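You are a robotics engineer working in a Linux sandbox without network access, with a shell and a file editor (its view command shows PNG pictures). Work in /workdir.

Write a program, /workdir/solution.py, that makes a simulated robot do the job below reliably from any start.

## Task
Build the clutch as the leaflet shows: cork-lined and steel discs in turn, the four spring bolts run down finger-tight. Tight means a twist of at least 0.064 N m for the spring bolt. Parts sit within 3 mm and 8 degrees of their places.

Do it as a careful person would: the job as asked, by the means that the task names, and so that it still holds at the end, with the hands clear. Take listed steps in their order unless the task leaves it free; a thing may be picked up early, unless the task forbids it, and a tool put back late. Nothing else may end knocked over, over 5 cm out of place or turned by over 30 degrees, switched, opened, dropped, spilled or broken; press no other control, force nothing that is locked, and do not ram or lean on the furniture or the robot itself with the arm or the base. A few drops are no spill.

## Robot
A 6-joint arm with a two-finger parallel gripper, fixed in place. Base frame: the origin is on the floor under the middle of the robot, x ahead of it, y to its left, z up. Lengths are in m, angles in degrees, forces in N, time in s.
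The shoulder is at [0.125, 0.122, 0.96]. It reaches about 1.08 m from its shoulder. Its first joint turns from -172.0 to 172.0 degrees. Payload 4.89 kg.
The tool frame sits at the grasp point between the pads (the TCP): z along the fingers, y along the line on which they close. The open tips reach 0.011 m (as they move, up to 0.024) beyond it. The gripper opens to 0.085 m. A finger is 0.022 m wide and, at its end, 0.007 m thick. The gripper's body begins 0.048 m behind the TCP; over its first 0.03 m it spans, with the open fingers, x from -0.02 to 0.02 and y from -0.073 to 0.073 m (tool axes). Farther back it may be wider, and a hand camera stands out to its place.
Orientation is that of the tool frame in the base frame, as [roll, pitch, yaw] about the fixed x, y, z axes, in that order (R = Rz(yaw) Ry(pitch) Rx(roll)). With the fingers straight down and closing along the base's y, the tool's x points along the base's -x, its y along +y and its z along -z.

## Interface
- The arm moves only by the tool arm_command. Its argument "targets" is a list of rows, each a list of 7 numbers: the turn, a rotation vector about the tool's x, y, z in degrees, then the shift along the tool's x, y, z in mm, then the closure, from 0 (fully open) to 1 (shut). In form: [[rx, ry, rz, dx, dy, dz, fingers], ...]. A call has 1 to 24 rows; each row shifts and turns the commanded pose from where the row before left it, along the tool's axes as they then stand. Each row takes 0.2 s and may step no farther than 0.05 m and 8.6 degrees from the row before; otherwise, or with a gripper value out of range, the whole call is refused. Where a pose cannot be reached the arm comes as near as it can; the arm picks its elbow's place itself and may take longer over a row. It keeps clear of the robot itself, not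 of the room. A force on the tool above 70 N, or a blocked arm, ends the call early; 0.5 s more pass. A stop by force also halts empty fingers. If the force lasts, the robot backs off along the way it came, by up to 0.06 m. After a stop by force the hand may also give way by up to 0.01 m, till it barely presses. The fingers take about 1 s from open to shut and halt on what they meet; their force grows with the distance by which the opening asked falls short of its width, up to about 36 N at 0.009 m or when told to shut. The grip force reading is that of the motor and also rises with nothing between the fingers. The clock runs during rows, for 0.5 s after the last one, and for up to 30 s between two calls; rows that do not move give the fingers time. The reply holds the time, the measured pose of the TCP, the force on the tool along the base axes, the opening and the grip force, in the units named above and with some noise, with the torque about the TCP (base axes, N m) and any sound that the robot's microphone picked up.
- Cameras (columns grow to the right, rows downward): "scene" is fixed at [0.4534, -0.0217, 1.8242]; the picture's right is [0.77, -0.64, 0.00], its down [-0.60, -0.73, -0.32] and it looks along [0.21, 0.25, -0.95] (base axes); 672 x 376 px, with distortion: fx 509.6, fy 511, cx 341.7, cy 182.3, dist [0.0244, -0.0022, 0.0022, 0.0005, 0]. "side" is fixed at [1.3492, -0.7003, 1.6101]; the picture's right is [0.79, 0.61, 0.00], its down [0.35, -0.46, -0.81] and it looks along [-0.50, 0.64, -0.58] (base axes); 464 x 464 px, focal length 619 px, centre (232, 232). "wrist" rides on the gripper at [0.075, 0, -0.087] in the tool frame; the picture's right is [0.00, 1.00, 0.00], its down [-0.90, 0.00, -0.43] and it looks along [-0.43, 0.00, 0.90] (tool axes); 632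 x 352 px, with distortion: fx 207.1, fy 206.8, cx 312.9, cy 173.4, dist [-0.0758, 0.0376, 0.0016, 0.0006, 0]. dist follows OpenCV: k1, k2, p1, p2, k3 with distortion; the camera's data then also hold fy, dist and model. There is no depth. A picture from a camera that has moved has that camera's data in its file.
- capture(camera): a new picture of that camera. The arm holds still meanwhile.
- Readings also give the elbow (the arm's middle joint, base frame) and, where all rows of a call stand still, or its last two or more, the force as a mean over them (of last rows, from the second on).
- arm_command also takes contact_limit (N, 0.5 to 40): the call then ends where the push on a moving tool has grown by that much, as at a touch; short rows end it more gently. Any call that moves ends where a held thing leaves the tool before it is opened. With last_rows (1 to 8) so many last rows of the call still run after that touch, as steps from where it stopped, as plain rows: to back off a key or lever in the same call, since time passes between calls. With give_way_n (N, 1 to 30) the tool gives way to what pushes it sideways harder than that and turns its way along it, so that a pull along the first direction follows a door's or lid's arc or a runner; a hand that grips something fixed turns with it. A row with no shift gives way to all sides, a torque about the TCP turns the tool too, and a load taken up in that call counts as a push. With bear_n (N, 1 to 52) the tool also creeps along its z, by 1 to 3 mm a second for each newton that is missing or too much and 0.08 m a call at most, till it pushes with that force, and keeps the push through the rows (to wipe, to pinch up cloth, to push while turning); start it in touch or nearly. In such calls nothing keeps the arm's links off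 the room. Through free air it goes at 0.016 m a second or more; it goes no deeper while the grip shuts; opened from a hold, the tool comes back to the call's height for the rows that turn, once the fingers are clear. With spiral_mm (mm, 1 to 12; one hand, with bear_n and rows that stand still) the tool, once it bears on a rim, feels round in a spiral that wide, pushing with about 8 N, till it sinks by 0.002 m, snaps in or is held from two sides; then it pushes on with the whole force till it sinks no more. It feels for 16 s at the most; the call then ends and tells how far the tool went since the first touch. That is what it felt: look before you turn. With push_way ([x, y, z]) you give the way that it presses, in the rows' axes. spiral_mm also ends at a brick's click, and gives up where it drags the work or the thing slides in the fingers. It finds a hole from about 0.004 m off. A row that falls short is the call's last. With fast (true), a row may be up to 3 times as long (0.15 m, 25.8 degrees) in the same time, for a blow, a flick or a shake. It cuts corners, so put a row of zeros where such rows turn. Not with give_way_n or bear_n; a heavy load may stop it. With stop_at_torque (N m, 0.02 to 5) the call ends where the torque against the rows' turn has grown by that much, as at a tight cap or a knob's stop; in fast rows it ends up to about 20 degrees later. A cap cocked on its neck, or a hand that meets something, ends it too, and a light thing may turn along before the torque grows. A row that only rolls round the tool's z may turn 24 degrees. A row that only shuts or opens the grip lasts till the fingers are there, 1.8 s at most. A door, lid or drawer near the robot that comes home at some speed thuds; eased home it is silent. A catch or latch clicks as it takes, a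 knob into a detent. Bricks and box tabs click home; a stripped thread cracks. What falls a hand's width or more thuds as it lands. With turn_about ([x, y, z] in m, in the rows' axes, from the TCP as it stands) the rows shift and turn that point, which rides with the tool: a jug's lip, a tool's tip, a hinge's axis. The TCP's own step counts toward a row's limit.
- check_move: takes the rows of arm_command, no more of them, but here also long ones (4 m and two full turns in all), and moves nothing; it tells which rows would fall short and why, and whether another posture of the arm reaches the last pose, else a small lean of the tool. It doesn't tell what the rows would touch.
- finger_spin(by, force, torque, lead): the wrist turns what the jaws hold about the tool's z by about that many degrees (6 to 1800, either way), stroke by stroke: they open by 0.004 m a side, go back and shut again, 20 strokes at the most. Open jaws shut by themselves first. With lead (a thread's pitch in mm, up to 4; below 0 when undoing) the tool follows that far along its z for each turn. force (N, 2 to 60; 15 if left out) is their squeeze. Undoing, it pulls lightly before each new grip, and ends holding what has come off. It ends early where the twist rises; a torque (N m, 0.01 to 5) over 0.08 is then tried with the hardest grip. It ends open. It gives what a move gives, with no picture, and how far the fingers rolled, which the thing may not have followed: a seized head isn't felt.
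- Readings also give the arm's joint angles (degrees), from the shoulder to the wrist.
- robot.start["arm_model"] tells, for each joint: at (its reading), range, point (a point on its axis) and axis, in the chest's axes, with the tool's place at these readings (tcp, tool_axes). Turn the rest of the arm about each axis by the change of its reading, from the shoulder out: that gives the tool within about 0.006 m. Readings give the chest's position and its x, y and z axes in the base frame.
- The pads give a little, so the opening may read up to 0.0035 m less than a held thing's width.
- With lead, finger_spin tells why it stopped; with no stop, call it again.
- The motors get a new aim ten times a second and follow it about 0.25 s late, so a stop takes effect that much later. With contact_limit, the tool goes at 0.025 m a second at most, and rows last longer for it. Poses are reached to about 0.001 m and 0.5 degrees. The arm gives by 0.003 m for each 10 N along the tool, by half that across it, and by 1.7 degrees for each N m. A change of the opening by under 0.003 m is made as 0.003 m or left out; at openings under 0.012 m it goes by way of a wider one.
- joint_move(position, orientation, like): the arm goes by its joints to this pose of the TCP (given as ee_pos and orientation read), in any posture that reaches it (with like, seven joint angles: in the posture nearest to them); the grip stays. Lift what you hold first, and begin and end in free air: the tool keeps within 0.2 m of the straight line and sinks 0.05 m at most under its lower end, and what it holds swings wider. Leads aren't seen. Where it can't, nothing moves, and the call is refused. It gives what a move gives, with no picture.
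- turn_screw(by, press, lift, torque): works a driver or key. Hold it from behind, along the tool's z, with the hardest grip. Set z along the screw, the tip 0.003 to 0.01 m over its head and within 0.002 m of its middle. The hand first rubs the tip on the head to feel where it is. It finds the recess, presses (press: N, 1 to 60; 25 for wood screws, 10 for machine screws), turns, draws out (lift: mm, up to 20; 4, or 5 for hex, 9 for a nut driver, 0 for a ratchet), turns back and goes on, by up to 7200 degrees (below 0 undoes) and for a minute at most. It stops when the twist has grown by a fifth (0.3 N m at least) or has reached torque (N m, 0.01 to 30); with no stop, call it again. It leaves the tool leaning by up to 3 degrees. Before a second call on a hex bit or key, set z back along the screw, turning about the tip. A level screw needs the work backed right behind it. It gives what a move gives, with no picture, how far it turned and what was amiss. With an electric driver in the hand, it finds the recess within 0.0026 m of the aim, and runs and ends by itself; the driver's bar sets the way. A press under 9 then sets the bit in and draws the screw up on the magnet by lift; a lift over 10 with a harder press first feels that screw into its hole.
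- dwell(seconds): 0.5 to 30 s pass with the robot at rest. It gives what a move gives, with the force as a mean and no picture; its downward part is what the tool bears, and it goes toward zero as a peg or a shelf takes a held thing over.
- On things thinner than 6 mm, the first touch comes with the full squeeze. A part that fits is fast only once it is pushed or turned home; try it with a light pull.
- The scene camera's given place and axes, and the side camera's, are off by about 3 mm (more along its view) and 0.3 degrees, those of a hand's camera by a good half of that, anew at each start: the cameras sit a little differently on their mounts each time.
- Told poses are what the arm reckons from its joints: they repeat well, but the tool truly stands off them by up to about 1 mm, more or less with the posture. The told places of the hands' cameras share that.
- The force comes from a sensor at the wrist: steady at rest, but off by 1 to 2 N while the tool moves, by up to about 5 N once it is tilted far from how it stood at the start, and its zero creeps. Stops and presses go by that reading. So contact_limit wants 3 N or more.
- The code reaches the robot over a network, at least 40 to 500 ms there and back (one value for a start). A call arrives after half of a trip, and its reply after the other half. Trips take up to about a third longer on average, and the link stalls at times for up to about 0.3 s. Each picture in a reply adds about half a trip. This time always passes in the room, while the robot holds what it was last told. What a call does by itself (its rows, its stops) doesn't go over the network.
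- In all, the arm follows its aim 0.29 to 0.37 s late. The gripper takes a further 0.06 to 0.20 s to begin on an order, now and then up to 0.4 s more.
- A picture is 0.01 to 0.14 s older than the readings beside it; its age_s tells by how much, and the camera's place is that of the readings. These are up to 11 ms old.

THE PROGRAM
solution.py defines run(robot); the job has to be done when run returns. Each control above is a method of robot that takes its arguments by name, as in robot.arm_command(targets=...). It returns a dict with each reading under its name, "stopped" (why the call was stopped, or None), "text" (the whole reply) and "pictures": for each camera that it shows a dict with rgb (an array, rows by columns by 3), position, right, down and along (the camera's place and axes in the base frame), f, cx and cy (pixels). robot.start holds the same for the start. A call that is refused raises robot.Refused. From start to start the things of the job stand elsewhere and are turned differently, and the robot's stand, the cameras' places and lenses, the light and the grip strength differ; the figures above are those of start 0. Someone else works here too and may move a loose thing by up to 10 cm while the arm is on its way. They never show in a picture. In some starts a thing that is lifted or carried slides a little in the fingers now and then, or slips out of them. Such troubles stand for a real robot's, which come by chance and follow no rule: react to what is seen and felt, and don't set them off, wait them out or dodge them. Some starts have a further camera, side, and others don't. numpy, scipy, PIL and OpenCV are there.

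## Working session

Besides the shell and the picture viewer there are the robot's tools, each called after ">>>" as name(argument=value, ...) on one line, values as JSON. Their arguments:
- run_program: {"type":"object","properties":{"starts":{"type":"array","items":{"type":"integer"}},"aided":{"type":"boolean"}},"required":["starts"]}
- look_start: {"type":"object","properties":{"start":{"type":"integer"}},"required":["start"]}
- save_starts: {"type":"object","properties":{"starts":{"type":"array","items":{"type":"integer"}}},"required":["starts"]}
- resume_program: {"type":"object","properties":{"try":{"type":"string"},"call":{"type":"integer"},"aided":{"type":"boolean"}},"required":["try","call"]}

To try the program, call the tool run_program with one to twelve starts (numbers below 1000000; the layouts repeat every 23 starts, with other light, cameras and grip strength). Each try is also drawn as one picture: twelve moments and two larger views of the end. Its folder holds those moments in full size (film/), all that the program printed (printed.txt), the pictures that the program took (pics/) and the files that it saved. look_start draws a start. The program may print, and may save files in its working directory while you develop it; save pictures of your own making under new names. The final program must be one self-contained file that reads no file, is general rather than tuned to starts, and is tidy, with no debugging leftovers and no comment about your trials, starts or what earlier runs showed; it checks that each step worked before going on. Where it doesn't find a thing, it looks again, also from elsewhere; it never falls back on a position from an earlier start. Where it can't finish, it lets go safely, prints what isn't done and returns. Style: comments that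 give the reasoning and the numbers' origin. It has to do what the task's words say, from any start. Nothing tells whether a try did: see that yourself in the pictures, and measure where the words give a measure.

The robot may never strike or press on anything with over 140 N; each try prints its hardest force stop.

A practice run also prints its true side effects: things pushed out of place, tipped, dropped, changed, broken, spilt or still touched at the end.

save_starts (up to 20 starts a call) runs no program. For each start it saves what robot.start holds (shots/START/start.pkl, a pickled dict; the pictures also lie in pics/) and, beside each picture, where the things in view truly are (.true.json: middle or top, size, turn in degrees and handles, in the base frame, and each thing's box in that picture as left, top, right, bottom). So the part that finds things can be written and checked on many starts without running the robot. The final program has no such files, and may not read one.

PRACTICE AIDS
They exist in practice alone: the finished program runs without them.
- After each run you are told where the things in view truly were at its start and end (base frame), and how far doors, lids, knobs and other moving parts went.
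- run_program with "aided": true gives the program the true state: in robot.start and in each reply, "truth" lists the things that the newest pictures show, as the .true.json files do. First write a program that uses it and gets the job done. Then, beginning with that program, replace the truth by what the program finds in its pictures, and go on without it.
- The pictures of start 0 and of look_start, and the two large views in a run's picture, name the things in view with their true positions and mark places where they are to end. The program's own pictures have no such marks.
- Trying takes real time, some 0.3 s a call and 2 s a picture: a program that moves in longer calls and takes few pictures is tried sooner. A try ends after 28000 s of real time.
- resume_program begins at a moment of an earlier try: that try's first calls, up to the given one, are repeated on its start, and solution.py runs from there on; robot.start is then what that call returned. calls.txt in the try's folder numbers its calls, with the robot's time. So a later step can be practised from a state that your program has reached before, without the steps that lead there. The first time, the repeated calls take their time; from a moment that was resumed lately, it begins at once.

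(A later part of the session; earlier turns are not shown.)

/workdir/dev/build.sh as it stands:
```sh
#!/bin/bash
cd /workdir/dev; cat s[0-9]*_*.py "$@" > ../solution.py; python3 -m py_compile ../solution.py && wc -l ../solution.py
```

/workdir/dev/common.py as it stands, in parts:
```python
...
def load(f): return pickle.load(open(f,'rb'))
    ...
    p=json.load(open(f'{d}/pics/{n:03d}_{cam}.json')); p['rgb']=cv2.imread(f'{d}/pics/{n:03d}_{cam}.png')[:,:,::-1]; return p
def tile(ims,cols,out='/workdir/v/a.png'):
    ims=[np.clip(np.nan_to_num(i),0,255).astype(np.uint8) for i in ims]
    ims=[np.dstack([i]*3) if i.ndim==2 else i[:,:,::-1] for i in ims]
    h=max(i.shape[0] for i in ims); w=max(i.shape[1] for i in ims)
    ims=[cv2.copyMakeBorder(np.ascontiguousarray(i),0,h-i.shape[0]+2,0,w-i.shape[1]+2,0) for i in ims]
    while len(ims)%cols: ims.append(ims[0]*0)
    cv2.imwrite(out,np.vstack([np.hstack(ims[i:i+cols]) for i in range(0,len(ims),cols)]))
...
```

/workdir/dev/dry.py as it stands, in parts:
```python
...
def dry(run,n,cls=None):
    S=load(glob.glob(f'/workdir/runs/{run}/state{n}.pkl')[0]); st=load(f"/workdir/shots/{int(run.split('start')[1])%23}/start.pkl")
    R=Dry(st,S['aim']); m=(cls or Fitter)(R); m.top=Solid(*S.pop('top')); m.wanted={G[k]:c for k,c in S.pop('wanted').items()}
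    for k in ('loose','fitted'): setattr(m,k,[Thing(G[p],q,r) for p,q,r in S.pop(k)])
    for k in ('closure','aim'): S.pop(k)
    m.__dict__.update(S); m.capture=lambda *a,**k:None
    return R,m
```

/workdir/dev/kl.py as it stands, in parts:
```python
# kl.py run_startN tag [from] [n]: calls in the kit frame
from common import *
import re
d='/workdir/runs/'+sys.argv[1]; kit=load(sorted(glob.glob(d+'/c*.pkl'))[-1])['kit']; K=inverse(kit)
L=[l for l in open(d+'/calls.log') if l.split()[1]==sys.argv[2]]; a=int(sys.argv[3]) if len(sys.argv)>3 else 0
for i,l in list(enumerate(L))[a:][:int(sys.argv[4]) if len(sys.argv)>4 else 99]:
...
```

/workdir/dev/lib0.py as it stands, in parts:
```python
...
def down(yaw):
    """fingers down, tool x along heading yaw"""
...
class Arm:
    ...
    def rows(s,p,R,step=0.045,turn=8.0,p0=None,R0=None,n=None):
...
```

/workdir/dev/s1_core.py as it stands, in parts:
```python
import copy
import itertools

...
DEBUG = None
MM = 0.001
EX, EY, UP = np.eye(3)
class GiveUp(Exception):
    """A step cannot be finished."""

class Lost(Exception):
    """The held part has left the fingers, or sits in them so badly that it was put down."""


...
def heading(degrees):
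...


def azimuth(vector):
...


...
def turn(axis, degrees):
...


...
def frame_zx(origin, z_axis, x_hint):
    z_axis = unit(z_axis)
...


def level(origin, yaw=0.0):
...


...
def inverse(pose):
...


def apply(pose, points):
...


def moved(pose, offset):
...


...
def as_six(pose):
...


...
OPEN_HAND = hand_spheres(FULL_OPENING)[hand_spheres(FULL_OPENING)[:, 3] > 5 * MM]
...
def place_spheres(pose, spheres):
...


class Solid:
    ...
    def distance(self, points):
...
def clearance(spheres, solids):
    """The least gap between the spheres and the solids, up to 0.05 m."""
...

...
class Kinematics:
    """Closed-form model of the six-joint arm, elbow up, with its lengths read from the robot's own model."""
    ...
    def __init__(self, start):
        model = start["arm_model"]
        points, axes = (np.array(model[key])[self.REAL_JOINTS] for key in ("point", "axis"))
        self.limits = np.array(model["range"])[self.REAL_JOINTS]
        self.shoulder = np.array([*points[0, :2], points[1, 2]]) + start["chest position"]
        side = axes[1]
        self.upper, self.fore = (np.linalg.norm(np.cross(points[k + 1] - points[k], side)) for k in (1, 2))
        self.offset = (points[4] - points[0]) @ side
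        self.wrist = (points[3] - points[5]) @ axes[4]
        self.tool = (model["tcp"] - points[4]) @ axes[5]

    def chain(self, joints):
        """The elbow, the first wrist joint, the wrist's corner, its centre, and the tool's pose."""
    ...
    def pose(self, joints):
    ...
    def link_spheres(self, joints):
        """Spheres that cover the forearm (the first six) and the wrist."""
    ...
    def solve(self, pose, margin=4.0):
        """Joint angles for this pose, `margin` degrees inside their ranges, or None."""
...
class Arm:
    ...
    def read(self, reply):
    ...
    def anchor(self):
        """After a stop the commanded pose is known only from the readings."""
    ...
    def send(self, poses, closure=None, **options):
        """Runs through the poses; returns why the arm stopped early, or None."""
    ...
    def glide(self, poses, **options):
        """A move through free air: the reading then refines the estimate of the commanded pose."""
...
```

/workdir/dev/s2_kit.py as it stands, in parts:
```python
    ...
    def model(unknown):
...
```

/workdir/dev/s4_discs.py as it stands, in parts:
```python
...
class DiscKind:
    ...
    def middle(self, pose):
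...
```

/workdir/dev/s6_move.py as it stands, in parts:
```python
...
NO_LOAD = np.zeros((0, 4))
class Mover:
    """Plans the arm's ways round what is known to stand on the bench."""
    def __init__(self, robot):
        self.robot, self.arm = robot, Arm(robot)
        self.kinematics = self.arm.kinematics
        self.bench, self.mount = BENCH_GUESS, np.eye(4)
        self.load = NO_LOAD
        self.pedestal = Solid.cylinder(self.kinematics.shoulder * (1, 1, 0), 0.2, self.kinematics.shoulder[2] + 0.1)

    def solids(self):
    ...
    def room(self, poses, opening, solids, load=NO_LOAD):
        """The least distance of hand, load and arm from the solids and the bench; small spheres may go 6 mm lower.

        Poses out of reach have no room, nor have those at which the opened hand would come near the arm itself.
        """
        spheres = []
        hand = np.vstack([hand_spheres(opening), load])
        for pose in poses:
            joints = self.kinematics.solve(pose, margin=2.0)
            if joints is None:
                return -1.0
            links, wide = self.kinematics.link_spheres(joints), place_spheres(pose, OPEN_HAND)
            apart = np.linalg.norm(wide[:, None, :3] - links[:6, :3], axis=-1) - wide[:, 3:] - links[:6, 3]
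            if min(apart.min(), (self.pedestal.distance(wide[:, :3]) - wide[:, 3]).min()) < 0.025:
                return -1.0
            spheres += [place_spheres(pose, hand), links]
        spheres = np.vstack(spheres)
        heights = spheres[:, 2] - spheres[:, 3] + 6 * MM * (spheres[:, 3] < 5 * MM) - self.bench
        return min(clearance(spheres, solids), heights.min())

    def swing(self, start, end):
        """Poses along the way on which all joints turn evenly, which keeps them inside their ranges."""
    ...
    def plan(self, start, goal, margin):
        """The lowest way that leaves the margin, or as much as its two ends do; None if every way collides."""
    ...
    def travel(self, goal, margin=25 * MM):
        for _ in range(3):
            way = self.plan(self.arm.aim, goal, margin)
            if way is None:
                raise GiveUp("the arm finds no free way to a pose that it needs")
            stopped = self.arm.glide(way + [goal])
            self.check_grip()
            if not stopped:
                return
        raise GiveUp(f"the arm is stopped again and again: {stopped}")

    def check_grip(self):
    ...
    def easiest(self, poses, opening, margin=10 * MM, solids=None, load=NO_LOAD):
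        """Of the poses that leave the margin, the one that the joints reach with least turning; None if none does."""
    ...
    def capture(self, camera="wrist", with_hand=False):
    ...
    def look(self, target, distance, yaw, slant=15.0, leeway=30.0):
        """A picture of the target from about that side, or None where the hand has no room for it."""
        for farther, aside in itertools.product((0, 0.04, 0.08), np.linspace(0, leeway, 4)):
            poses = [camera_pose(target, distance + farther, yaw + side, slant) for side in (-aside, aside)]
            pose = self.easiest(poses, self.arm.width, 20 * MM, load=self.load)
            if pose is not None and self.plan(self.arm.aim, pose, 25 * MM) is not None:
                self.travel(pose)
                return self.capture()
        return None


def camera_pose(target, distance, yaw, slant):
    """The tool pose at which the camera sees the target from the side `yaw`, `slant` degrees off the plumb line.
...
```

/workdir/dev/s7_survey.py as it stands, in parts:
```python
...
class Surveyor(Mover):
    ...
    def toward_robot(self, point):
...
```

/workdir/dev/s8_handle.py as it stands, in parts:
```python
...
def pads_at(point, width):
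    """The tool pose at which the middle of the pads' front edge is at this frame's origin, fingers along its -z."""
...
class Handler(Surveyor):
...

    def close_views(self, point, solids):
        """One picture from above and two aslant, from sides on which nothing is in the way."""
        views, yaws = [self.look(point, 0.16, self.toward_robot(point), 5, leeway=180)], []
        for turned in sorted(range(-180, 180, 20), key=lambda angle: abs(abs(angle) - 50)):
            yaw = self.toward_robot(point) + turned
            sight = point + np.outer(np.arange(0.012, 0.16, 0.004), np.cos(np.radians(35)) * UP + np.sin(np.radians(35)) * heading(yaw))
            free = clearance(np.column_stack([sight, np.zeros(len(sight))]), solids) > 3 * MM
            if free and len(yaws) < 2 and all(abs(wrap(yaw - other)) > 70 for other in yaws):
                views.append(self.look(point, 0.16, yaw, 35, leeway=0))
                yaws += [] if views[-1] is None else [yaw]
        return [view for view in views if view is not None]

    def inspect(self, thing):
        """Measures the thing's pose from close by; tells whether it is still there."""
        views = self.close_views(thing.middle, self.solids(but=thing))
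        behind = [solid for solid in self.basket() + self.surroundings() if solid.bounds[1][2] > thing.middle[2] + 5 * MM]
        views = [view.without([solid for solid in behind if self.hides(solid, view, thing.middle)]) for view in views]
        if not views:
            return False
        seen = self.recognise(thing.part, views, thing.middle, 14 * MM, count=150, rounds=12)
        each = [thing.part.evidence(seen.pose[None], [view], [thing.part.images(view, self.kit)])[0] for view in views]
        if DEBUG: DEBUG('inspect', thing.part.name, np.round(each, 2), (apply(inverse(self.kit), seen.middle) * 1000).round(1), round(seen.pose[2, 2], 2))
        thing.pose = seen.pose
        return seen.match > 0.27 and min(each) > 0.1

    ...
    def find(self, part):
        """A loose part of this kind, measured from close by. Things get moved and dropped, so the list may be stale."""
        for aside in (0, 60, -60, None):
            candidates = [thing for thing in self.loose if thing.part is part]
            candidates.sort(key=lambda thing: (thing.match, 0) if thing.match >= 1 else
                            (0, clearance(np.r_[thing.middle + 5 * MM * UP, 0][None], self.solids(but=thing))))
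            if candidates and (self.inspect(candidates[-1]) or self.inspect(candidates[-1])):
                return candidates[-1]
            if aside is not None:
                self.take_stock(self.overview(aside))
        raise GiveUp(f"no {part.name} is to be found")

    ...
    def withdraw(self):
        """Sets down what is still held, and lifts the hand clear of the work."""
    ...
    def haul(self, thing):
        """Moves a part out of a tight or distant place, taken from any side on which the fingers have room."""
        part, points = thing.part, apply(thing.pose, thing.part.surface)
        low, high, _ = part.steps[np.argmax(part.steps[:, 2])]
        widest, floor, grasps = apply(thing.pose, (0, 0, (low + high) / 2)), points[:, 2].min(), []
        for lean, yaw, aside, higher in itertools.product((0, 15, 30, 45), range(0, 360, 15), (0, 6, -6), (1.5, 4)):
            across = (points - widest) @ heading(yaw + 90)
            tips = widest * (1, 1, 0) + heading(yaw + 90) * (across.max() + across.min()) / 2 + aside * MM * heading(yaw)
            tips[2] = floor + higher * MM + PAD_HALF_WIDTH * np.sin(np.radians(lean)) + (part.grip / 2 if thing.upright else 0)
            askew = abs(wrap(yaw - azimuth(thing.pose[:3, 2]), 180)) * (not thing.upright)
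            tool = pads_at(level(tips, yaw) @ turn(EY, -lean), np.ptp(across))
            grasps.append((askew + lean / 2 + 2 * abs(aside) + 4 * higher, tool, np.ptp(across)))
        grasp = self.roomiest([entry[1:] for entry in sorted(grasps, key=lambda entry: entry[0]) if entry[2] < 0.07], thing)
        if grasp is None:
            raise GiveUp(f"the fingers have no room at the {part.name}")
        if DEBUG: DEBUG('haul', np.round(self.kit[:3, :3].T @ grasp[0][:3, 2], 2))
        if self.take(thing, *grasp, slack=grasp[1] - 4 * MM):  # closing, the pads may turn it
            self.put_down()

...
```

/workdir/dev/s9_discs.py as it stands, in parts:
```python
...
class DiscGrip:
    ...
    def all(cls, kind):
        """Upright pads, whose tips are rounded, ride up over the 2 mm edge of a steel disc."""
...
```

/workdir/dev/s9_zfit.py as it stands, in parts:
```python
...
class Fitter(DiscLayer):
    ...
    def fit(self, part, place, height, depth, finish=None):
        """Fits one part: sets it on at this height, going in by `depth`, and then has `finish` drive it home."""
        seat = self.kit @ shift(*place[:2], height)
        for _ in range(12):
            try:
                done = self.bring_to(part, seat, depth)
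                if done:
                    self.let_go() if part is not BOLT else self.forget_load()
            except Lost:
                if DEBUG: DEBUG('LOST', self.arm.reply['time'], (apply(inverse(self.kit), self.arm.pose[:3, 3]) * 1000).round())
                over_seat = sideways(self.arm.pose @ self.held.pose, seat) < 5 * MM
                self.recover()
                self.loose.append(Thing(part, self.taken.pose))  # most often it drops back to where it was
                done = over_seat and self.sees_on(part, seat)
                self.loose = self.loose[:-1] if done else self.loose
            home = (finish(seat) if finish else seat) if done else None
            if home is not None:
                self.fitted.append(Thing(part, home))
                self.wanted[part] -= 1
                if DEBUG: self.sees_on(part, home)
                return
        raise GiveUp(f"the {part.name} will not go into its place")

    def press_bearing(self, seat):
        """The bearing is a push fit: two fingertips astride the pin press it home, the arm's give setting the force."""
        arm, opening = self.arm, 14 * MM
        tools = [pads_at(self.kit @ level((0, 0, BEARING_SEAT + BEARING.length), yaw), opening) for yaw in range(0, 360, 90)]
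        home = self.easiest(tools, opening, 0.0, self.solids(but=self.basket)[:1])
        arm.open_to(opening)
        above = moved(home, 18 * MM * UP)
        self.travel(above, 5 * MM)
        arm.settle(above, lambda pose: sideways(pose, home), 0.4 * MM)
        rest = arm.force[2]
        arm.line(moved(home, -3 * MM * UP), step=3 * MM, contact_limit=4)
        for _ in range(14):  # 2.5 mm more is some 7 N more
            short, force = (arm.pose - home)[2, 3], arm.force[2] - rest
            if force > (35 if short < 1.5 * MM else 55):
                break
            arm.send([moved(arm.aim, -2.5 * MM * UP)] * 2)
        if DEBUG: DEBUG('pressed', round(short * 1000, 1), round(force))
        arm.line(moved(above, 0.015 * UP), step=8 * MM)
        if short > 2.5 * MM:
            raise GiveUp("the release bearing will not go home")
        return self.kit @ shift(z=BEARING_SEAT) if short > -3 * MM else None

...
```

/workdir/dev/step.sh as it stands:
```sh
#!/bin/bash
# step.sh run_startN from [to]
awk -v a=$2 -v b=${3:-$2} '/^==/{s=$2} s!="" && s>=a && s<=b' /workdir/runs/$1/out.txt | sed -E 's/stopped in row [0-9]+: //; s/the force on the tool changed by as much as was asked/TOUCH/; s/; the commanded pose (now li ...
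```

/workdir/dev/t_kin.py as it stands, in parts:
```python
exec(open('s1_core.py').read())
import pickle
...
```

```bash
cd /workdir/dev; python3 kl.py 038_start33 s10 27 10 | cut -c1-120; cat > t_x.py <<'E'
from common import *
st=load('/workdir/shots/2/start.pkl'); K=Kinematics(st); print(K.limits.T, K.shoulder)
for j in ([-108.8,9.6,137.1,118.7,50.9,36.3],[-87.1,49.9,153,248.6,60.9,155]):
    e,f,c,m,p=K.chain(j); print([ (x-K.shoulder).round(3) for x in (e,f,c,m,p[:3,3])])
E
python3 t_x.py
```

```text
27 707.2   {} rows 2  [ 0  0 97] [ 0.  0. -1.] [-4 -1 23] 0.0144 
28 708.4   {} rows 2  [ 0  0 96] [ 0.  0. -1.] [-5 -1 24] 0.0148 
29 709.5   {} rows 2  [ 0  1 93] [ 0.  0. -1.] [-5 -1 25] 0.0148 
30 710.7   {} rows 2  [ 0  0 92] [ 0.  0. -1.] [-5 -1 28] 0.0148 
31 711.9   {} rows 2  [ 0  0 92] [ 0.  0. -1.] [-6  1 32] 0.0144 
32 713.9   {} rows 2  [ 1  0 92] [ 0.  0. -1.] [0 0 4] 0.0137 stopped in row 2: the force on the tool passed its limit a
33 715.1   {} rows 2  [ 0  0 92] [ 0.  0. -1.] [0 0 7] 0.014 
34 716.3   {} rows 2  [ 0  0 92] [ 0.    0.01 -1.  ] [-2  0 13] 0.014 
35 717.5   {} rows 2  [ 0  0 92] [ 0.  0. -1.] [-3  0 17] 0.0144 
36 718.6   {} rows 2  [ 0  0 92] [ 0.  0. -1.] [-4  0 24] 0.0144 
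[[-170.  -95.    2.  -66. -170. -175.]
 [ 170.  112.  164.  273.  170.  175.]] [0.0598 0.     0.9598]
[array([-0.023, -0.067,  0.419]), array([-0.092, -0.271,  0.091]), array([ 0.035, -0.314,  0.091]), array([ 0.006, -0.398,  0.044]), array([ 0.179, -0.363, -0.121])]
[array([ 0.016, -0.325,  0.274]), array([ 0.009, -0.172, -0.087]), array([ 0.143, -0.166, -0.087]), array([ 0.146, -0.235, -0.016]), array([ 0.271, -0.381, -0.164])]
```

```bash
cd /workdir/dev; cat > x_t.py <<'E'
def run(robot):
    m=Mover(robot); a=m.arm; K=m.kinematics
    def ask(j):
        goal=K.pose(j); way=m.swing(a.aim,goal)
        if way is None: print(j,'no swing'); return
        way=way[::max(1,len(way)//22+1)]+[goal]; rows=[]; last=a.aim
        for p in way:
            six=as_six(inverse(last)@p); rows.append([*np.degrees(six[3:]).tolist(),*(six[:3]/MM).tolist(),0.0]); last=p
        r=robot.check_move(targets=rows); print(j,len(rows),{k:v for k,v in r.items() if k not in('pictures','text')} if j[0]==-100 else '',r['text'][:400])
    ask([-100,20,120,118,60,36]); ask([-108.8,9.6,137.1,118.7,50.9,36.3]); ask([-110,12,145,118.7,40,36.3]); ask([-87.1,49.9,150,240,60.9,155]); ask([-87.1,49.9,156,255,60.9,155])
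E
./build.sh x_t.py
```

```text
2037 ../solution.py
```

>>> run_program(starts=[2], aided=true)

```text
start 2: the program ran to its end; ended at 1 s after 5 calls; force stops 0; side effects: none; picture: runs/039_start2/film.png
truly, at the start (base frame, m): cork-lined disc middle [0.817, -0.11, 0.819], turned -45.0 degrees; steel disc middle [0.711, -0.216, 0.818], turned 45.0 degrees; cork-lined disc middle [0.795, -0.131, 0.819], turned -45.0 degrees; steel disc middle [0.689, -0.237, 0.818], turned 45.0 degrees; cork-lined disc middle [0.774, -0.152, 0.819], turned -45.0 degrees; steel disc middle [0.668, -0.258, 0.818], turned 45.0 degrees; cork-lined disc middle [0.753, -0.173, 0.819], turned -45.0 degrees; steel disc middle [0.647, -0.279, 0.818], turned -135.0 degrees; cork-lined disc middle [0.732, -0.194, 0.819], turned -45.0 degrees; push piece middle [0.48, -0.745, 0.765], turned -115.0 degrees; release bearing middle [0.449, -0.311, 0.754], turned -101.0 degrees; pressure plate middle [0.394, -0.549, 0.76], turned 23.0 degrees; clutch spring middle [0.277, -0.459, 0.763], turned -169.0 degrees; clutch spring middle [0.381, -0.751, 0.763], turned -118.0 degrees; clutch spring middle [0.386, -0.347, 0.763], turned 95.0 degrees; clutch spring middle [0.142, -0.563, 0.763], turned -161.0 degrees
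truly, at the end (base frame, m): cork-lined disc middle [0.817, -0.11, 0.819], turned -45.0 degrees; steel disc middle [0.711, -0.216, 0.818], turned 45.0 degrees; cork-lined disc middle [0.795, -0.131, 0.819], turned -45.0 degrees; steel disc middle [0.689, -0.237, 0.818], turned 45.0 degrees; cork-lined disc middle [0.774, -0.152, 0.819], turned -45.0 degrees; steel disc middle [0.668, -0.258, 0.818], turned 45.0 degrees; cork-lined disc middle [0.753, -0.173, 0.819], turned -45.0 degrees; steel disc middle [0.647, -0.279, 0.818], turned -135.0 degrees; cork-lined disc middle [0.732, -0.194, 0.819], turned -45.0 degrees; push piece middle [0.48, -0.745, 0.765], turned -115.0 degrees; release bearing middle [0.449, -0.311, 0.754], turned -101.0 degrees; pressure plate middle [0.394, -0.549, 0.76], turned 23.0 degrees; clutch spring middle [0.277, -0.459, 0.763], turned -169.0 degrees; clutch spring middle [0.381, -0.751, 0.763], turned -118.0 degrees; clutch spring middle [0.386, -0.347, 0.763], turned 95.0 degrees; clutch spring middle [0.142, -0.563, 0.763], turned -161.0 degrees
lined disc', 'centre': [0.774, -0.152, 0.819], 'size': [0.128, 0.128, 0.003], 'yaw': -45.0, 'tilt': 90, 'foot_top_z': [0.735, 0.902]}, {'name': 'steel disc', 'centre': [0.668, -0.258, 0.818], 'size': [0.116, 0.116, 0.002], 'yaw': 45.0, 'tilt': 90, 'foot_top_z': [0.76, 0.876]}, {'name': 'cork-lined disc', 'centre': [0.753, -0.173, 0.819], 'size': [0.128, 0.128, 0.003], 'yaw': -45.0, 'tilt': 90, 'foot_top_z': [0.735, 0.902]}, {'name': 'steel disc', 'centre': [0.647, -0.279, 0.818], 'size': [0.116, 0.116, 0.002], 'yaw': -135.0, 'tilt': 90, 'foot_top_z': [0.76, 0.876]}, {'name': 'cork-lined disc', 'centre': [0.732, -0.194, 0.819], 'size': [0.128, 0.128, 0.003], 'yaw': -45.0, 'tilt': 90, 'foot_top_z':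 [0.735, 0.902]}, {'name': 'push piece', 'centre': [0.48, -0.745, 0.765], 'size': [0.022, 0.022, 0.031], 'yaw': -115.0, 'tilt': 0, 'foot_top_z': [0.75, 0.781]}, {'name': 'release bearing', 'centre': [0.449, -0.311, 0.754], 'size': [0.024, 0.024, 0.009], 'yaw': -101.0, 'tilt': 0, 'foot_top_z': [0.75, 0.759]}, {'name': 'pressure plate', 'centre': [0.394, -0.549, 0.76], 'size': [0.115, 0.115, 0.02], 'yaw': 23.0, 'tilt': 0, 'foot_top_z': [0.75, 0.77]}, {'name': 'clutch spring', 'centre': [0.277, -0.459, 0.763], 'size': [0.017, 0.017, 0.026], 'yaw': -169.0, 'tilt': 0, 'foot_top_z': [0.75, 0.776]}, {'name': 'clutch spring', 'centre': [0.381, -0.751, 0.763], 'size': [0.017, 0.017, 0.026], 'yaw': -118.0, 'tilt': 0, 'foot_top_z': [0.75, 0.776]}, {'name': 'clutch spring', 'centre': [0.386, -0.347, 0.763], 'size': [0.017, 0.017, 0.026], 'yaw': 95.0, 'tilt': 0, 'foot_top_z': [0.75, 0.776]}, {'name': 'clutch spring', 'centre': [0.142, -0.563, 0.763], 'size': [0.017, 0.017, 0.026], 'yaw': -161.0, 'tilt': 0, 'foot_top_z': [0.75, 0.776]}]} every row is in reach
[-108.8, 9.6, 137.1, 118.7, 50.9, 36.3] 13  every row is in reach
[-110, 12, 145, 118.7, 40, 36.3] 14  would fall short: row 13, 14 (row 13: the arm would meet the robot's body; short by 0.009 m and 11.0 degrees; no clear posture reaches the last pose from here; it does with the tool turned by [7.0, 3.0, 13.0] degrees about the base axes)
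[-87.1, 49.9, 150, 240, 60.9, 155] 18  would fall short: row 17, 18 (row 17: the arm would meet the robot's body; short by 0.013 m and 8.0 degrees; another posture of the arm reaches the last pose)
[-87.1, 49.9, 156, 255, 60.9, 155] 18  would fall short: row 18 (row 18: the arm would meet the robot's body; short by 0.004 m and 2.0 degrees; another posture of the arm reaches the last pose)
```

```bash
cd /workdir/dev; cat > x_t.py <<'E'
import pickle
def run(robot):
    m=Mover(robot); a=m.arm; K=m.kinematics; rnd=np.random.default_rng(1); out=[]
    while len(out)<500:
        p=np.r_[heading(rnd.uniform(-100,70))[:2]*rnd.uniform(.3,.65)+K.shoulder[:2],rnd.uniform(.77,1.0)]
        t=np.radians(rnd.uniform(0,70)); z=np.sin(t)*heading(azimuth(p-K.shoulder)+rnd.uniform(-100,100))-np.cos(t)*UP
        goal=frame_zx(p,z,heading(rnd.uniform(0,360))); j=K.solve(goal)
        if j is None: continue
        if min(np.hypot(*(x-K.shoulder)[:2]) for x in K.chain(j)[1:4])>.42: continue
        way=m.swing(a.aim,goal)
        way=way[::max(1,len(way)//22+1)]+[goal]; rows=[]; last=a.aim
        for p in way:
            six=as_six(inverse(last)@p); rows.append([*np.degrees(six[3:]).tolist(),*(six[:3]/MM).tolist(),0.0]); last=p
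        out.append((j,len(rows),robot.check_move(targets=rows)['text']))
    pickle.dump(out,open('body.pkl','wb'))
E
./build.sh x_t.py
```

```text
2042 ../solution.py
```

>>> run_program(starts=[2], aided=true)

```text
start 2: the program ran to its end; ended at 52 s after 500 calls; force stops 0; side effects: none; picture: runs/040_start2/film.png
truly, at the start (base frame, m): cork-lined disc middle [0.817, -0.11, 0.819], turned -45.0 degrees; steel disc middle [0.711, -0.216, 0.818], turned 45.0 degrees; cork-lined disc middle [0.795, -0.131, 0.819], turned -45.0 degrees; steel disc middle [0.689, -0.237, 0.818], turned 45.0 degrees; cork-lined disc middle [0.774, -0.152, 0.819], turned -45.0 degrees; steel disc middle [0.668, -0.258, 0.818], turned 45.0 degrees; cork-lined disc middle [0.753, -0.173, 0.819], turned -45.0 degrees; steel disc middle [0.647, -0.279, 0.818], turned -135.0 degrees; cork-lined disc middle [0.732, -0.194, 0.819], turned -45.0 degrees; push piece middle [0.48, -0.745, 0.765], turned -115.0 degrees; release bearing middle [0.449, -0.311, 0.754], turned -101.0 degrees; pressure plate middle [0.394, -0.549, 0.76], turned 23.0 degrees; clutch spring middle [0.277, -0.459, 0.763], turned -169.0 degrees; clutch spring middle [0.381, -0.751, 0.763], turned -118.0 degrees; clutch spring middle [0.386, -0.347, 0.763], turned 95.0 degrees; clutch spring middle [0.142, -0.563, 0.763], turned -161.0 degrees
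truly, at the end (base frame, m): cork-lined disc middle [0.817, -0.11, 0.819], turned -45.0 degrees; steel disc middle [0.711, -0.216, 0.818], turned 45.0 degrees; cork-lined disc middle [0.795, -0.131, 0.819], turned -45.0 degrees; steel disc middle [0.689, -0.237, 0.818], turned 45.0 degrees; cork-lined disc middle [0.774, -0.152, 0.819], turned -45.0 degrees; steel disc middle [0.668, -0.258, 0.818], turned 45.0 degrees; cork-lined disc middle [0.753, -0.173, 0.819], turned -45.0 degrees; steel disc middle [0.647, -0.279, 0.818], turned -135.0 degrees; cork-lined disc middle [0.732, -0.194, 0.819], turned -45.0 degrees; push piece middle [0.48, -0.745, 0.765], turned -115.0 degrees; release bearing middle [0.449, -0.311, 0.754], turned -101.0 degrees; pressure plate middle [0.394, -0.549, 0.76], turned 23.0 degrees; clutch spring middle [0.277, -0.459, 0.763], turned -169.0 degrees; clutch spring middle [0.381, -0.751, 0.763], turned -118.0 degrees; clutch spring middle [0.386, -0.347, 0.763], turned 95.0 degrees; clutch spring middle [0.142, -0.563, 0.763], turned -161.0 degrees
```

```bash
cd /workdir/dev; cat > t_x.py <<'E'
from common import *
import re,collections
st=load('/workdir/shots/2/start.pkl'); K=Kinematics(st); D=load(glob.glob('/workdir/runs/040*/body.pkl')[0])
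print(collections.Counter(re.sub(r'.*row \d+: ([^;]*);.*',r'\1',t) for j,n,t in D))
import matplotlib; matplotlib.use('Agg'); import matplotlib.pyplot as P
f,ax=P.subplots(2,3,figsize=(13,8))
for j,n,t in D:
    bad='short' in t; c=K.chain(j)
    for k in (1,2,3):
        x=c[k]-K.shoulder; ax[0,k-1].plot(x[0],x[1],'r.' if bad else 'g.'); ax[1,k-1].plot(np.hypot(*x[:2]),x[2],'r.' if bad else 'g.')
P.tight_layout(); P.savefig('/workdir/v/a.png',dpi=80)
E
python3 t_x.py
```

```text
Counter({'every row is in reach': 459, "the arm would meet the robot's body": 41})Traceback (most recent call last):
  File "/workdir/dev/t_x.py", line 5, in <module>
    import matplotlib; matplotlib.use('Agg'); import matplotlib.pyplot as P
    ^^^^^^^^^^^^^^^^^
ModuleNotFoundError: No module named 'matplotlib'
```

```bash
cd /workdir/dev; cat > t_x.py <<'E'
from common import *
st=load('/workdir/shots/2/start.pkl'); K=Kinematics(st); D=load(glob.glob('/workdir/runs/040*/body.pkl')[0])
bad=np.array(['short' in t for j,n,t in D]); J=np.array([j for j,n,t in D])
def feats(j):
    e,f,c,m,p=K.chain(j); h=place_spheres(p,OPEN_HAND); L=K.link_spheres(j)
    up=np.linspace(K.shoulder,e,9)
    side=np.array([-np.sin(np.radians(j[0])),np.cos(np.radians(j[0])),0])
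    d=lambda A,B:(np.linalg.norm(A[:,None,:3]-B[None,:,:3],axis=-1)-A[:,3:]).min()
    return [np.hypot(*(f-K.shoulder)[:2]),(f-K.shoulder)[2],np.hypot(*(c-K.shoulder)[:2]),np.hypot(*(m-K.shoulder)[:2]),d(h,L[:6]),d(h,up),d(h,L[6:8])]
F=np.array([feats(j) for j in J])
for j,f in sorted(zip(J[bad].round().astype(int).tolist(),F[bad].round(2).tolist()),key=lambda x:x[1][0]): print(j,f)
print(np.sort(F[~bad][:,0])[:12].round(2), np.sort(F[~bad][:,4])[:12].round(2))
E
python3 t_x.py
```

```text
[-137, -37, 153, 99, 55, 93] [0.1, 0.17, 0.17, 0.23, 0.12, 0.21, 0.08]
[-143, -26, 148, 72, 38, -38] [0.14, 0.17, 0.2, 0.25, 0.12, 0.21, 0.08]
[-46, 16, 160, 216, 148, 62] [0.15, 0.02, 0.2, 0.26, 0.06, 0.19, 0.06]
[-117, -15, 154, 137, 65, 161] [0.15, 0.11, 0.2, 0.28, 0.13, 0.25, 0.08]
[-124, -30, 135, 97, 73, -9] [0.16, 0.27, 0.21, 0.3, 0.13, 0.24, 0.08]
[-82, 53, 153, 265, 97, 99] [0.17, -0.1, 0.21, 0.26, 0.09, 0.15, 0.08]
[-117, 28, 156, 212, 61, 28] [0.17, -0.02, 0.22, 0.29, 0.12, 0.21, 0.08]
[-121, 20, 156, 192, 33, -87] [0.17, 0.01, 0.22, 0.3, 0.12, 0.23, 0.08]
[40, -26, 141, 119, 88, 92] [0.17, 0.22, 0.22, 0.3, 0.13, 0.25, 0.08]
[-118, -20, 145, 86, 55, -53] [0.18, 0.18, 0.22, 0.29, 0.12, 0.18, 0.08]
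[-135, 16, 153, 117, 43, -56] [0.19, 0.02, 0.23, 0.28, 0.12, 0.22, 0.08]
[-151, -15, 146, 107, 55, 33] [0.19, 0.15, 0.23, 0.31, 0.12, 0.24, 0.08]
[-135, -26, 133, 90, 67, -45] [0.19, 0.26, 0.23, 0.31, 0.13, 0.22, 0.08]
[-129, 0, 150, 167, 42, 146] [0.19, 0.09, 0.24, 0.32, 0.12, 0.28, 0.08]
[-120, -5, 148, 138, 82, 58] [0.2, 0.11, 0.24, 0.33, 0.13, 0.25, 0.08]
[-114, -19, 138, 114, 83, -116] [0.2, 0.21, 0.24, 0.33, 0.13, 0.25, 0.08]
[-118, -13, 143, 126, 63, -160] [0.21, 0.16, 0.25, 0.33, 0.13, 0.29, 0.08]
[-110, 13, 149, 187, 60, -150] [0.21, 0.04, 0.25, 0.33, 0.13, 0.27, 0.08]
[-137, 23, 151, 186, 52, 157] [0.21, 0.0, 0.25, 0.33, 0.12, 0.26, 0.08]
[-122, -17, 139, 67, 38, -67] [0.21, 0.2, 0.25, 0.3, 0.12, 0.22, 0.08]
[-122, 2, 146, 174, 77, 113] [0.22, 0.09, 0.26, 0.34, 0.13, 0.29, 0.08]
[-142, 0, 144, 151, 37, 73] [0.23, 0.11, 0.27, 0.36, 0.12, 0.32, 0.08]
[-127, -10, 133, 72, 52, -120] [0.25, 0.2, 0.29, 0.34, 0.12, 0.25, 0.08]
[-135, 7, 142, 171, 25, -89] [0.25, 0.09, 0.29, 0.37, 0.12, 0.31, 0.08]
[-115, -8, 135, 138, 85, -57] [0.25, 0.18, 0.29, 0.38, 0.13, 0.32, 0.08]
[-118, 24, 143, 193, 45, -94] [0.26, 0.01, 0.29, 0.37, 0.12, 0.28, 0.08]
[-135, -13, 128, 80, 50, 2] [0.26, 0.25, 0.29, 0.37, 0.12, 0.3, 0.08]
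[-110, 32, 143, 205, 73, 88] [0.26, -0.03, 0.29, 0.37, 0.12, 0.27, 0.08]
[-131, 12, 141, 132, 65, -14] [0.27, 0.07, 0.3, 0.39, 0.13, 0.28, 0.08]
[-127, 10, 137, 168, 47, -149] [0.28, 0.09, 0.31, 0.4, 0.12, 0.33, 0.08]
[-127, 0, 134, 115, 70, 16] [0.28, 0.15, 0.31, 0.4, 0.13, 0.31, 0.08]
[-46, 36, 130, 139, 150, 32] [0.35, -0.03, 0.37, 0.46, 0.06, 0.33, 0.06]
[-113, 23, 127, 169, 77, 69] [0.36, 0.05, 0.39, 0.48, 0.13, 0.37, 0.08]
[-119, 24, 127, 118, 57, -142] [0.36, 0.04, 0.39, 0.46, 0.12, 0.37, 0.08]
[-119, 6, 114, 121, 59, 75] [0.38, 0.22, 0.41, 0.5, 0.13, 0.43, 0.08]
[-118, 30, 125, 198, 38, -145] [0.38, 0.01, 0.4, 0.47, 0.12, 0.33, 0.08]
[50, 16, 121, 123, 149, -125] [0.39, 0.12, 0.41, 0.5, 0.06, 0.37, 0.06]
[-114, 15, 115, 118, 69, 23] [0.41, 0.16, 0.43, 0.53, 0.13, 0.42, 0.08]
[-75, 40, 120, 136, 154, 34] [0.41, -0.05, 0.43, 0.52, 0.06, 0.38, 0.06]
[-110, 22, 117, 148, 80, -88] [0.41, 0.1, 0.43, 0.53, 0.13, 0.41, 0.08]
[31, 26, 120, 142, 153, -139] [0.41, 0.06, 0.43, 0.52, 0.05, 0.39, 0.05]
[0.07 0.07 0.09 0.09 0.09 0.1  0.11 0.12 0.12 0.12 0.12 0.13] [0.02 0.03 0.03 0.03 0.04 0.04 0.04 0.05 0.05 0.05 0.05 0.06]
```

```bash
cd /workdir/dev; cat > t_x.py <<'E'
from dry import *
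R,m=dry('038_start24',17)
for t in m.loose:
    print(t.part.name,(apply(inverse(m.kit),t.middle)*1000).round(),t.middle.round(3),np.linalg.norm(t.middle-m.kinematics.shoulder).round(3))
t=max(m.loose,key=lambda t:t.middle[0])
for slant in (5,20,35,50,60):
    print(slant,[y for y in range(-180,180,20) if m.easiest([camera_pose(t.middle,.16,m.toward_robot(t.middle)+y,slant)],.02,20*MM) is not None])
for lean in (15,30,45,55,60):
    print('lean',lean,[y for y in range(0,360,15) if m.room([pads_at(level(t.middle,y)@turn(EY,-lean),.018)],.026,m.solids(but=t))>0])
print(azimuth(t.pose[:3,2]))
for n in range(23):
    pass
E
python3 t_x.py
```

```text
spring bolt [127.   3.  14.] [0.809 0.149 0.763] 0.789
spring bolt [290. 219.  10.] [1.078 0.186 0.76 ] 1.054
spring bolt [ 316. -122.   10.] [ 0.855 -0.073  0.76 ] 0.823
5 []
20 []
35 []
50 [20]
60 [20, 40]
lean 15 []
lean 30 [30]
lean 45 [30, 45]
lean 55 [30, 45]
lean 60 []
-62.84451314521608
```

```bash
cd /workdir/dev; python3 - <<'E'
def sub(f,a,b):
    s=open(f).read(); assert s.count(a)==1,(f,a,s.count(a)); open(f,'w').write(s.replace(a,b))
sub('s1_core.py','''class Lost(Exception):
    """The held part has left the fingers, or sits in them so badly that it was put down."""
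''','''class Balked(GiveUp):
    """A move cannot be made; another way of going about the step may still do."""


class Lost(Exception):
    """The held part has left the fingers."""
''')
sub('s1_core.py','''        self.limits = np.array(model["range"])[self.REAL_JOINTS]
''','''        self.limits = np.array(model["range"], float)[self.REAL_JOINTS]
        # By check_move, the arm meets the robot's body when swung or leant back farther, and itself when folded more.
        self.limits[0], self.limits[1, 0], self.limits[4, 1] = (-106, 106), -15, 149
''')
sub('s6_move.py','''        self.load = NO_LOAD
        self.pedestal''','''        self.load = NO_LOAD
        self.shunned = []  # joint angles at which a move has failed
        self.pedestal''')
sub('s6_move.py','''            if joints is None:
                return -1.0
            links, wide = self.kinematics.link_spheres(joints), place_spheres(pose, OPEN_HAND)
            apart = np.linalg.norm(wide[:, None, :3] - links[:6, :3], axis=-1) - wide[:, 3:] - links[:6, 3]
            if min(apart.min(), (self.pedestal.distance(wide[:, :3]) - wide[:, 3]).min()) < 0.025:
''','''            if joints is None or any(np.abs(joints - other).max() < 6 for other in self.shunned):
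                return -1.0
            links, wide = self.kinematics.link_spheres(joints), place_spheres(pose, OPEN_HAND)
            apart = np.linalg.norm(wide[:, None, :3] - links[:6, :3], axis=-1) - wide[:, 3:] - links[:6, 3]
            outside = self.pedestal.distance(np.vstack([wide, links[6:]])[:, :3]) - np.r_[wide[:, 3], [0] * 6]
            if min(apart.min(), outside.min()) < 0.025:
''')
sub('s6_move.py','''        for _ in range(3):
            way = self.plan(self.arm.aim, goal, margin)
            if way is None:
                raise GiveUp("the arm finds no free way to a pose that it needs")
            stopped = self.arm.glide(way + [goal])
            self.check_grip()
            if not stopped:
                return
        raise GiveUp(f"the arm is stopped again and again: {stopped}")
''','''        for _ in range(2):
            way = self.plan(self.arm.aim, goal, margin)
            if way is None:
                break
            stopped = self.arm.glide(way + [goal])
            self.check_grip()
            if not stopped and np.linalg.norm((self.arm.pose - goal)[:3, 3]) < 5 * MM:
                return
            self.arm.anchor()
        joints = self.kinematics.solve(goal, margin=0.0)
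        if DEBUG: DEBUG('BALKED', way is None, joints, self.arm.joints)
        self.shunned += [] if joints is None or np.abs(joints - self.arm.joints).max() < 7 else [joints]
        raise Balked("the arm finds no way to a pose that it needs")
''')
sub('s6_move.py','''                self.travel(pose)
                return self.capture()
''','''                with contextlib.suppress(Balked):
                    self.travel(pose)
                    return self.capture()
''')
sub('s1_core.py','import copy\n','import contextlib\nimport copy\n')
s=open('s8_handle.py').read()
i=s.index('    def close_views'); j=s.index('    def inspect')
s=s[:i]+'''    def close_views(self, point, solids):
        """One picture from above and two aslant, from sides well apart on which nothing is in the way."""
        views, ways = [self.look(point, 0.16, self.toward_robot(point), 5, leeway=180)], []
        for slant, turned in itertools.product((35, 50, 60), sorted(range(-180, 180, 20), key=lambda angle: abs(abs(angle) - 50))):
            yaw = self.toward_robot(point) + turned
            way = np.cos(np.radians(slant)) * UP + np.sin(np.radians(slant)) * heading(yaw)
            sight = np.r_[point, 0] + np.outer(np.arange(0.012, 0.16, 0.004), np.r_[way, 0])
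            if len(ways) < 2 and all(way @ other < 0.8 for other in ways) and clearance(sight, solids) > 3 * MM:
                views.append(self.look(point, 0.16, yaw, slant, leeway=0))
                ways += [] if views[-1] is None else [way]
        return [view for view in views if view is not None]

'''+s[j:]
i=s.index('        for aside in (0, 60, -60, None):'); j=s.index('            if aside is not None:')
s=s[:i]+'''        def in_the_clear(thing):  # one that has just been handled comes first
            return 1.0 if thing.match >= 1 else clearance(np.r_[thing.middle + 5 * MM * UP, 0][None], self.solids(but=thing))

        for count, aside in ((1, 0), (4, 60), (4, -60), (4, None)):
            for thing in sorted((thing for thing in self.loose[::-1] if thing.part is part), key=in_the_clear, reverse=True)[:count]:
                if self.inspect(thing) or self.inspect(thing):
                    return thing
'''+s[j:]
s=s.replace('raise GiveUp(f"the fingers have no room at the {part.name}")','raise Balked(f"the fingers have no room at the {part.name}")')
s=s.replace('itertools.product((0, 15, 30, 45), range(0, 360, 15)','itertools.product((0, 15, 30, 45, 55), range(0, 360, 15)')
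open('s8_handle.py','w').write(s)
sub('s9_zfit.py','''            home = (finish(seat)''','''            except Balked:
                done = False
                self.withdraw()
            home = (finish(seat)''')
sub('s9_zfit.py','''            if force > (35 if short < 1.5 * MM else 55):
                break
            arm.send([moved(arm.aim, -2.5 * MM * UP)] * 2)
''','''            if force > (30 if short < 1.5 * MM else 55) or arm.send([moved(arm.aim, -2.5 * MM * UP)] * 2):
                break
''')
E
cat > t_x.py <<'E'
from dry import *
R,m=dry('038_start25',17-1)
D=load(glob.glob('/workdir/runs/040*/body.pkl')[0])
import collections
print(collections.Counter(('short' in t, m.room([m.kinematics.pose(j)],.02,[])>-1) for j,n,t in D)); print([j.round() for j,n,t in D if 'short' in t and m.room([m.kinematics.pose(j)],.02,[])>-1])
E
python3 t_x.py; python3 t_dry.py 038_start{24,25,26,27,28,29,30,31,32,33,34,35} | cut -c1-230
```

```text
Counter({(False, True): 295, (False, False): 164, (True, False): 41})
[]
038_start24 [(90, 15, 213, -17, 60), (48, 35, 103, -17, 0), (90, 15, 212, -17, 56), (48, 35, 104, -17, 0), (90, 15, 212, -17, 53), (48, 35, 104, -17, 0), (90, 15, 212, -17, 49), (48, 35, 104, -17, 0), (90, 15, 124, -17, 46)]
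038_start25 [(90, 51, 215, -28, 0), (48, 18, 114, -17, 0), (90, 51, 215, -31, 0), (48, 18, 111, -18, 0), (90, 23, 216, -41, 0), (48, 18, 111, -18, 0), (90, 23, 219, -46, 0), (48, 18, 111, -18, 0), (90, 23, 125, -50, 0)]
038_start26 [(90, 39, 215, -28, 0), (48, 34, 104, -22, 0), (90, 39, 215, -31, 0), (48, 34, 104, -22, 0), (90, 39, 214, -33, 0), (48, 34, 104, -22, 0), (90, 39, 215, -35, 0), (48, 34, 103, -21, 0), (90, 39, 123, -37, 0)]
038_start27 [(90, 16, 213, -16, 40), (48, 39, 103, -17, 0), (90, 16, 212, -16, 37), (48, 39, 103, -17, 0), (90, 16, 211, -16, 34), (48, 39, 104, -17, 0), (90, 16, 210, -16, 31), (48, 39, 104, -17, 1), (90, 16, 124, -17, 28)]
038_start28 [(90, 34, 215, -37, 0), (48, 29, 103, -19, 0), (90, 34, 215, -40, 0), (48, 29, 103, -19, 0), (90, 34, 215, -42, 0), (48, 29, 103, -19, 0), (90, 34, 213, -44, 0), (48, 29, 104, -19, 0), (90, 34, 124, -45, 0)]
038_start29 [(90, 48, 215, -25, 0), (48, 18, 115, -17, 0), (90, 48, 219, -31, 0), (48, 18, 114, -17, 0), (90, 48, 219, -37, 0), (48, 18, 114, -18, 0), (90, 48, 216, -42, 0), (48, 18, 111, -18, 0), (90, 48, 122, -46, 0)]
038_start30 [(90, 15, 213, -20, 52), (48, 37, 103, -20, 0), (90, 15, 212, -20, 48), (48, 37, 103, -20, 0), (90, 15, 212, -20, 45), (48, 37, 104, -20, 0), (90, 15, 212, -20, 42), (48, 37, 104, -20, 1), (90, 15, 123, -20, 39)]
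038_start31 [(90, 37, 219, -37, 0), (48, 33, 104, -19, 0), (90, 37, 219, -40, 0), (48, 33, 103, -19, 0), (90, 37, 219, -43, 0), (48, 33, 103, -19, 0), (90, 37, 215, -46, 0), (48, 33, 104, -19, 0), (90, 37, 124, -48, 0)]
038_start32 [(90, 37, 220, -34, 0), (48, 32, 103, -18, 0), (90, 37, 215, -37, 0), (48, 32, 103, -18, 0), (90, 37, 215, -39, 0), (48, 32, 103, -18, 0), (90, 37, 214, -41, 0), (48, 32, 104, -18, 0), (90, 37, 124, -43, 0)]
038_start33 [(90, 36, 219, -34, 0), (48, 31, 103, -17, 0), (90, 36, 215, -37, 0), (48, 31, 104, -17, 0), (90, 36, 215, -39, 0), (48, 31, 104, -17, 0), (90, 36, 214, -41, 0), (48, 31, 104, -17, 0), (90, 36, 124, -43, 0)]
038_start34 [(90, 42, 215, -26, 0), (48, 37, 103, -22, 0), (90, 42, 215, -29, 0), (48, 37, 103, -22, 0), (90, 42, 215, -31, 0), (48, 37, 103, -21, 0), (90, 42, 213, -33, 0), (48, 37, 104, -21, 0), (90, 42, 123, -35, 0)]
038_start35 [(90, 19, 213, -23, 27), (48, 42, 104, -23, 0), (90, 19, 211, -23, 24), (48, 42, 104, -23, 0), (90, 19, 211, -23, 21), (48, 42, 104, -23, 0), (90, 19, 205, -23, 19), (48, 42, 104, -23, 1), (90, 19, 124, -23, 16)]
```

```bash
cd /workdir/dev; ./build.sh x_base.py x_all.py; ./step.sh 038_start28 1 1 90 | grep -v "ring\|^   T" | head -40; ./step.sh 038_start29 3 3 90 | grep -v "ring\|^   T"| head -30
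```

```text
2131 ../solution.py
== 1 disc 2 of the pack (steel disc) 29 168 33
rack 4 0.3 [-0. -0.8 1.2 -0.1 -0.5 -0.3]
take True -1.0 0.0022 [0.7 0.8 0.1]
LOST
see False [ 9. 0.2 73.7] 5 -168
shuffle -7.8 None -3.0 [ 0.3 -0.1 -0.1]
see False [ 8.6 -0.7 75.8] 3 -169
shuffle 6.1 None -2.3 [ 0.2 -0.5 0.3]
see False [ 9.1 -0.1 74.4] 6 -177
shuffle 6.3 None -2.3 [ 0.3 -0.4 0. ]
see False [ 8.8 0.5 74.2] 6 -163
shuffle -8.1 None -1.7 [ 0.8 -0.4 0. ]
see False [ 9.1 -0.2 74.1] 5 -175
shuffle -8.0 None -2.9 [ 0.4 -0.1 0.4]
see False [ 8.9 1.1 71.3] 10 179
press 179 -0.5
see False [ 9. -0.6 74.6] 6 175
shuffle -7.4 None -2.4 [-0.2 0. 0. ]
see False [ 8.8 1.4 71.6] 10 177
press 177 0.2
see False [ 8.4 1.8 70.9] 9 -169
press -169 -0.2
take False -0.78 0.0 [-0.5 0.5 4.7]
rack 4 0.29 [ 0.1 -0.1 1.6 0.4 -0.6 4.9]
take True -0.91 0.0022 [ 0.4 0.1 -0.1]
dip 150 0.6
see False [-0.8 -0.1 50.3] 12 -45
press -45 -0.2
see True [ 0.1 -0.5 38.5] 0 -180
== 3 disc 4 of the pack (steel disc) 38 292 39
rack 3 0.34 [-0. -0.2 0.3 -0.4 -0. -1. ]
take True -1.0 0.0021 [ 0.3 -0.4 -0.2]
LOST
see False [ 9. 0.5 72.5] 10 180
 T [ 0.4 0.3 38. ] 0 178
press 180 1.0
see False [ 8.4 2. 71.1] 9 -162
 T [ 0.4 0.3 38. ] 0 178
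press -162 0.8
see False [ 8.8 0.6 74.2] 5 -172
 T [ 0.4 0.3 38. ] 0 178
shuffle 5.9 None -2.0 [-0.7 0. 0.5]
see False [ 9.3 0.9 71.7] 10 -175
 T [ 0.4 0.3 38. ] 0 178
press -175 1.1
see False [ 9.1 -0.1 72.3] 11 175
 T [ 0.4 0.3 38. ] 0 178
press 175 0.8
see False [ 9.1 1.3 72.4] 11 -171
 T [ 0.4 0.3 38. ] 0 178
press -171 1.1
see False [ 9.2 0.7 72.8] 11 -176
 T [ 0.4 0.3 38. ] 0 178
press -176 1.0
see False [ 9.1 0.4 72.5] 11 -174
 T [ 0.4 0.3 38. ] 0 178
press -174 1.6
see False [ 9.2 0.3 72.6] 10 -178
 T [ 0.4 0.3 38. ] 0 178
```

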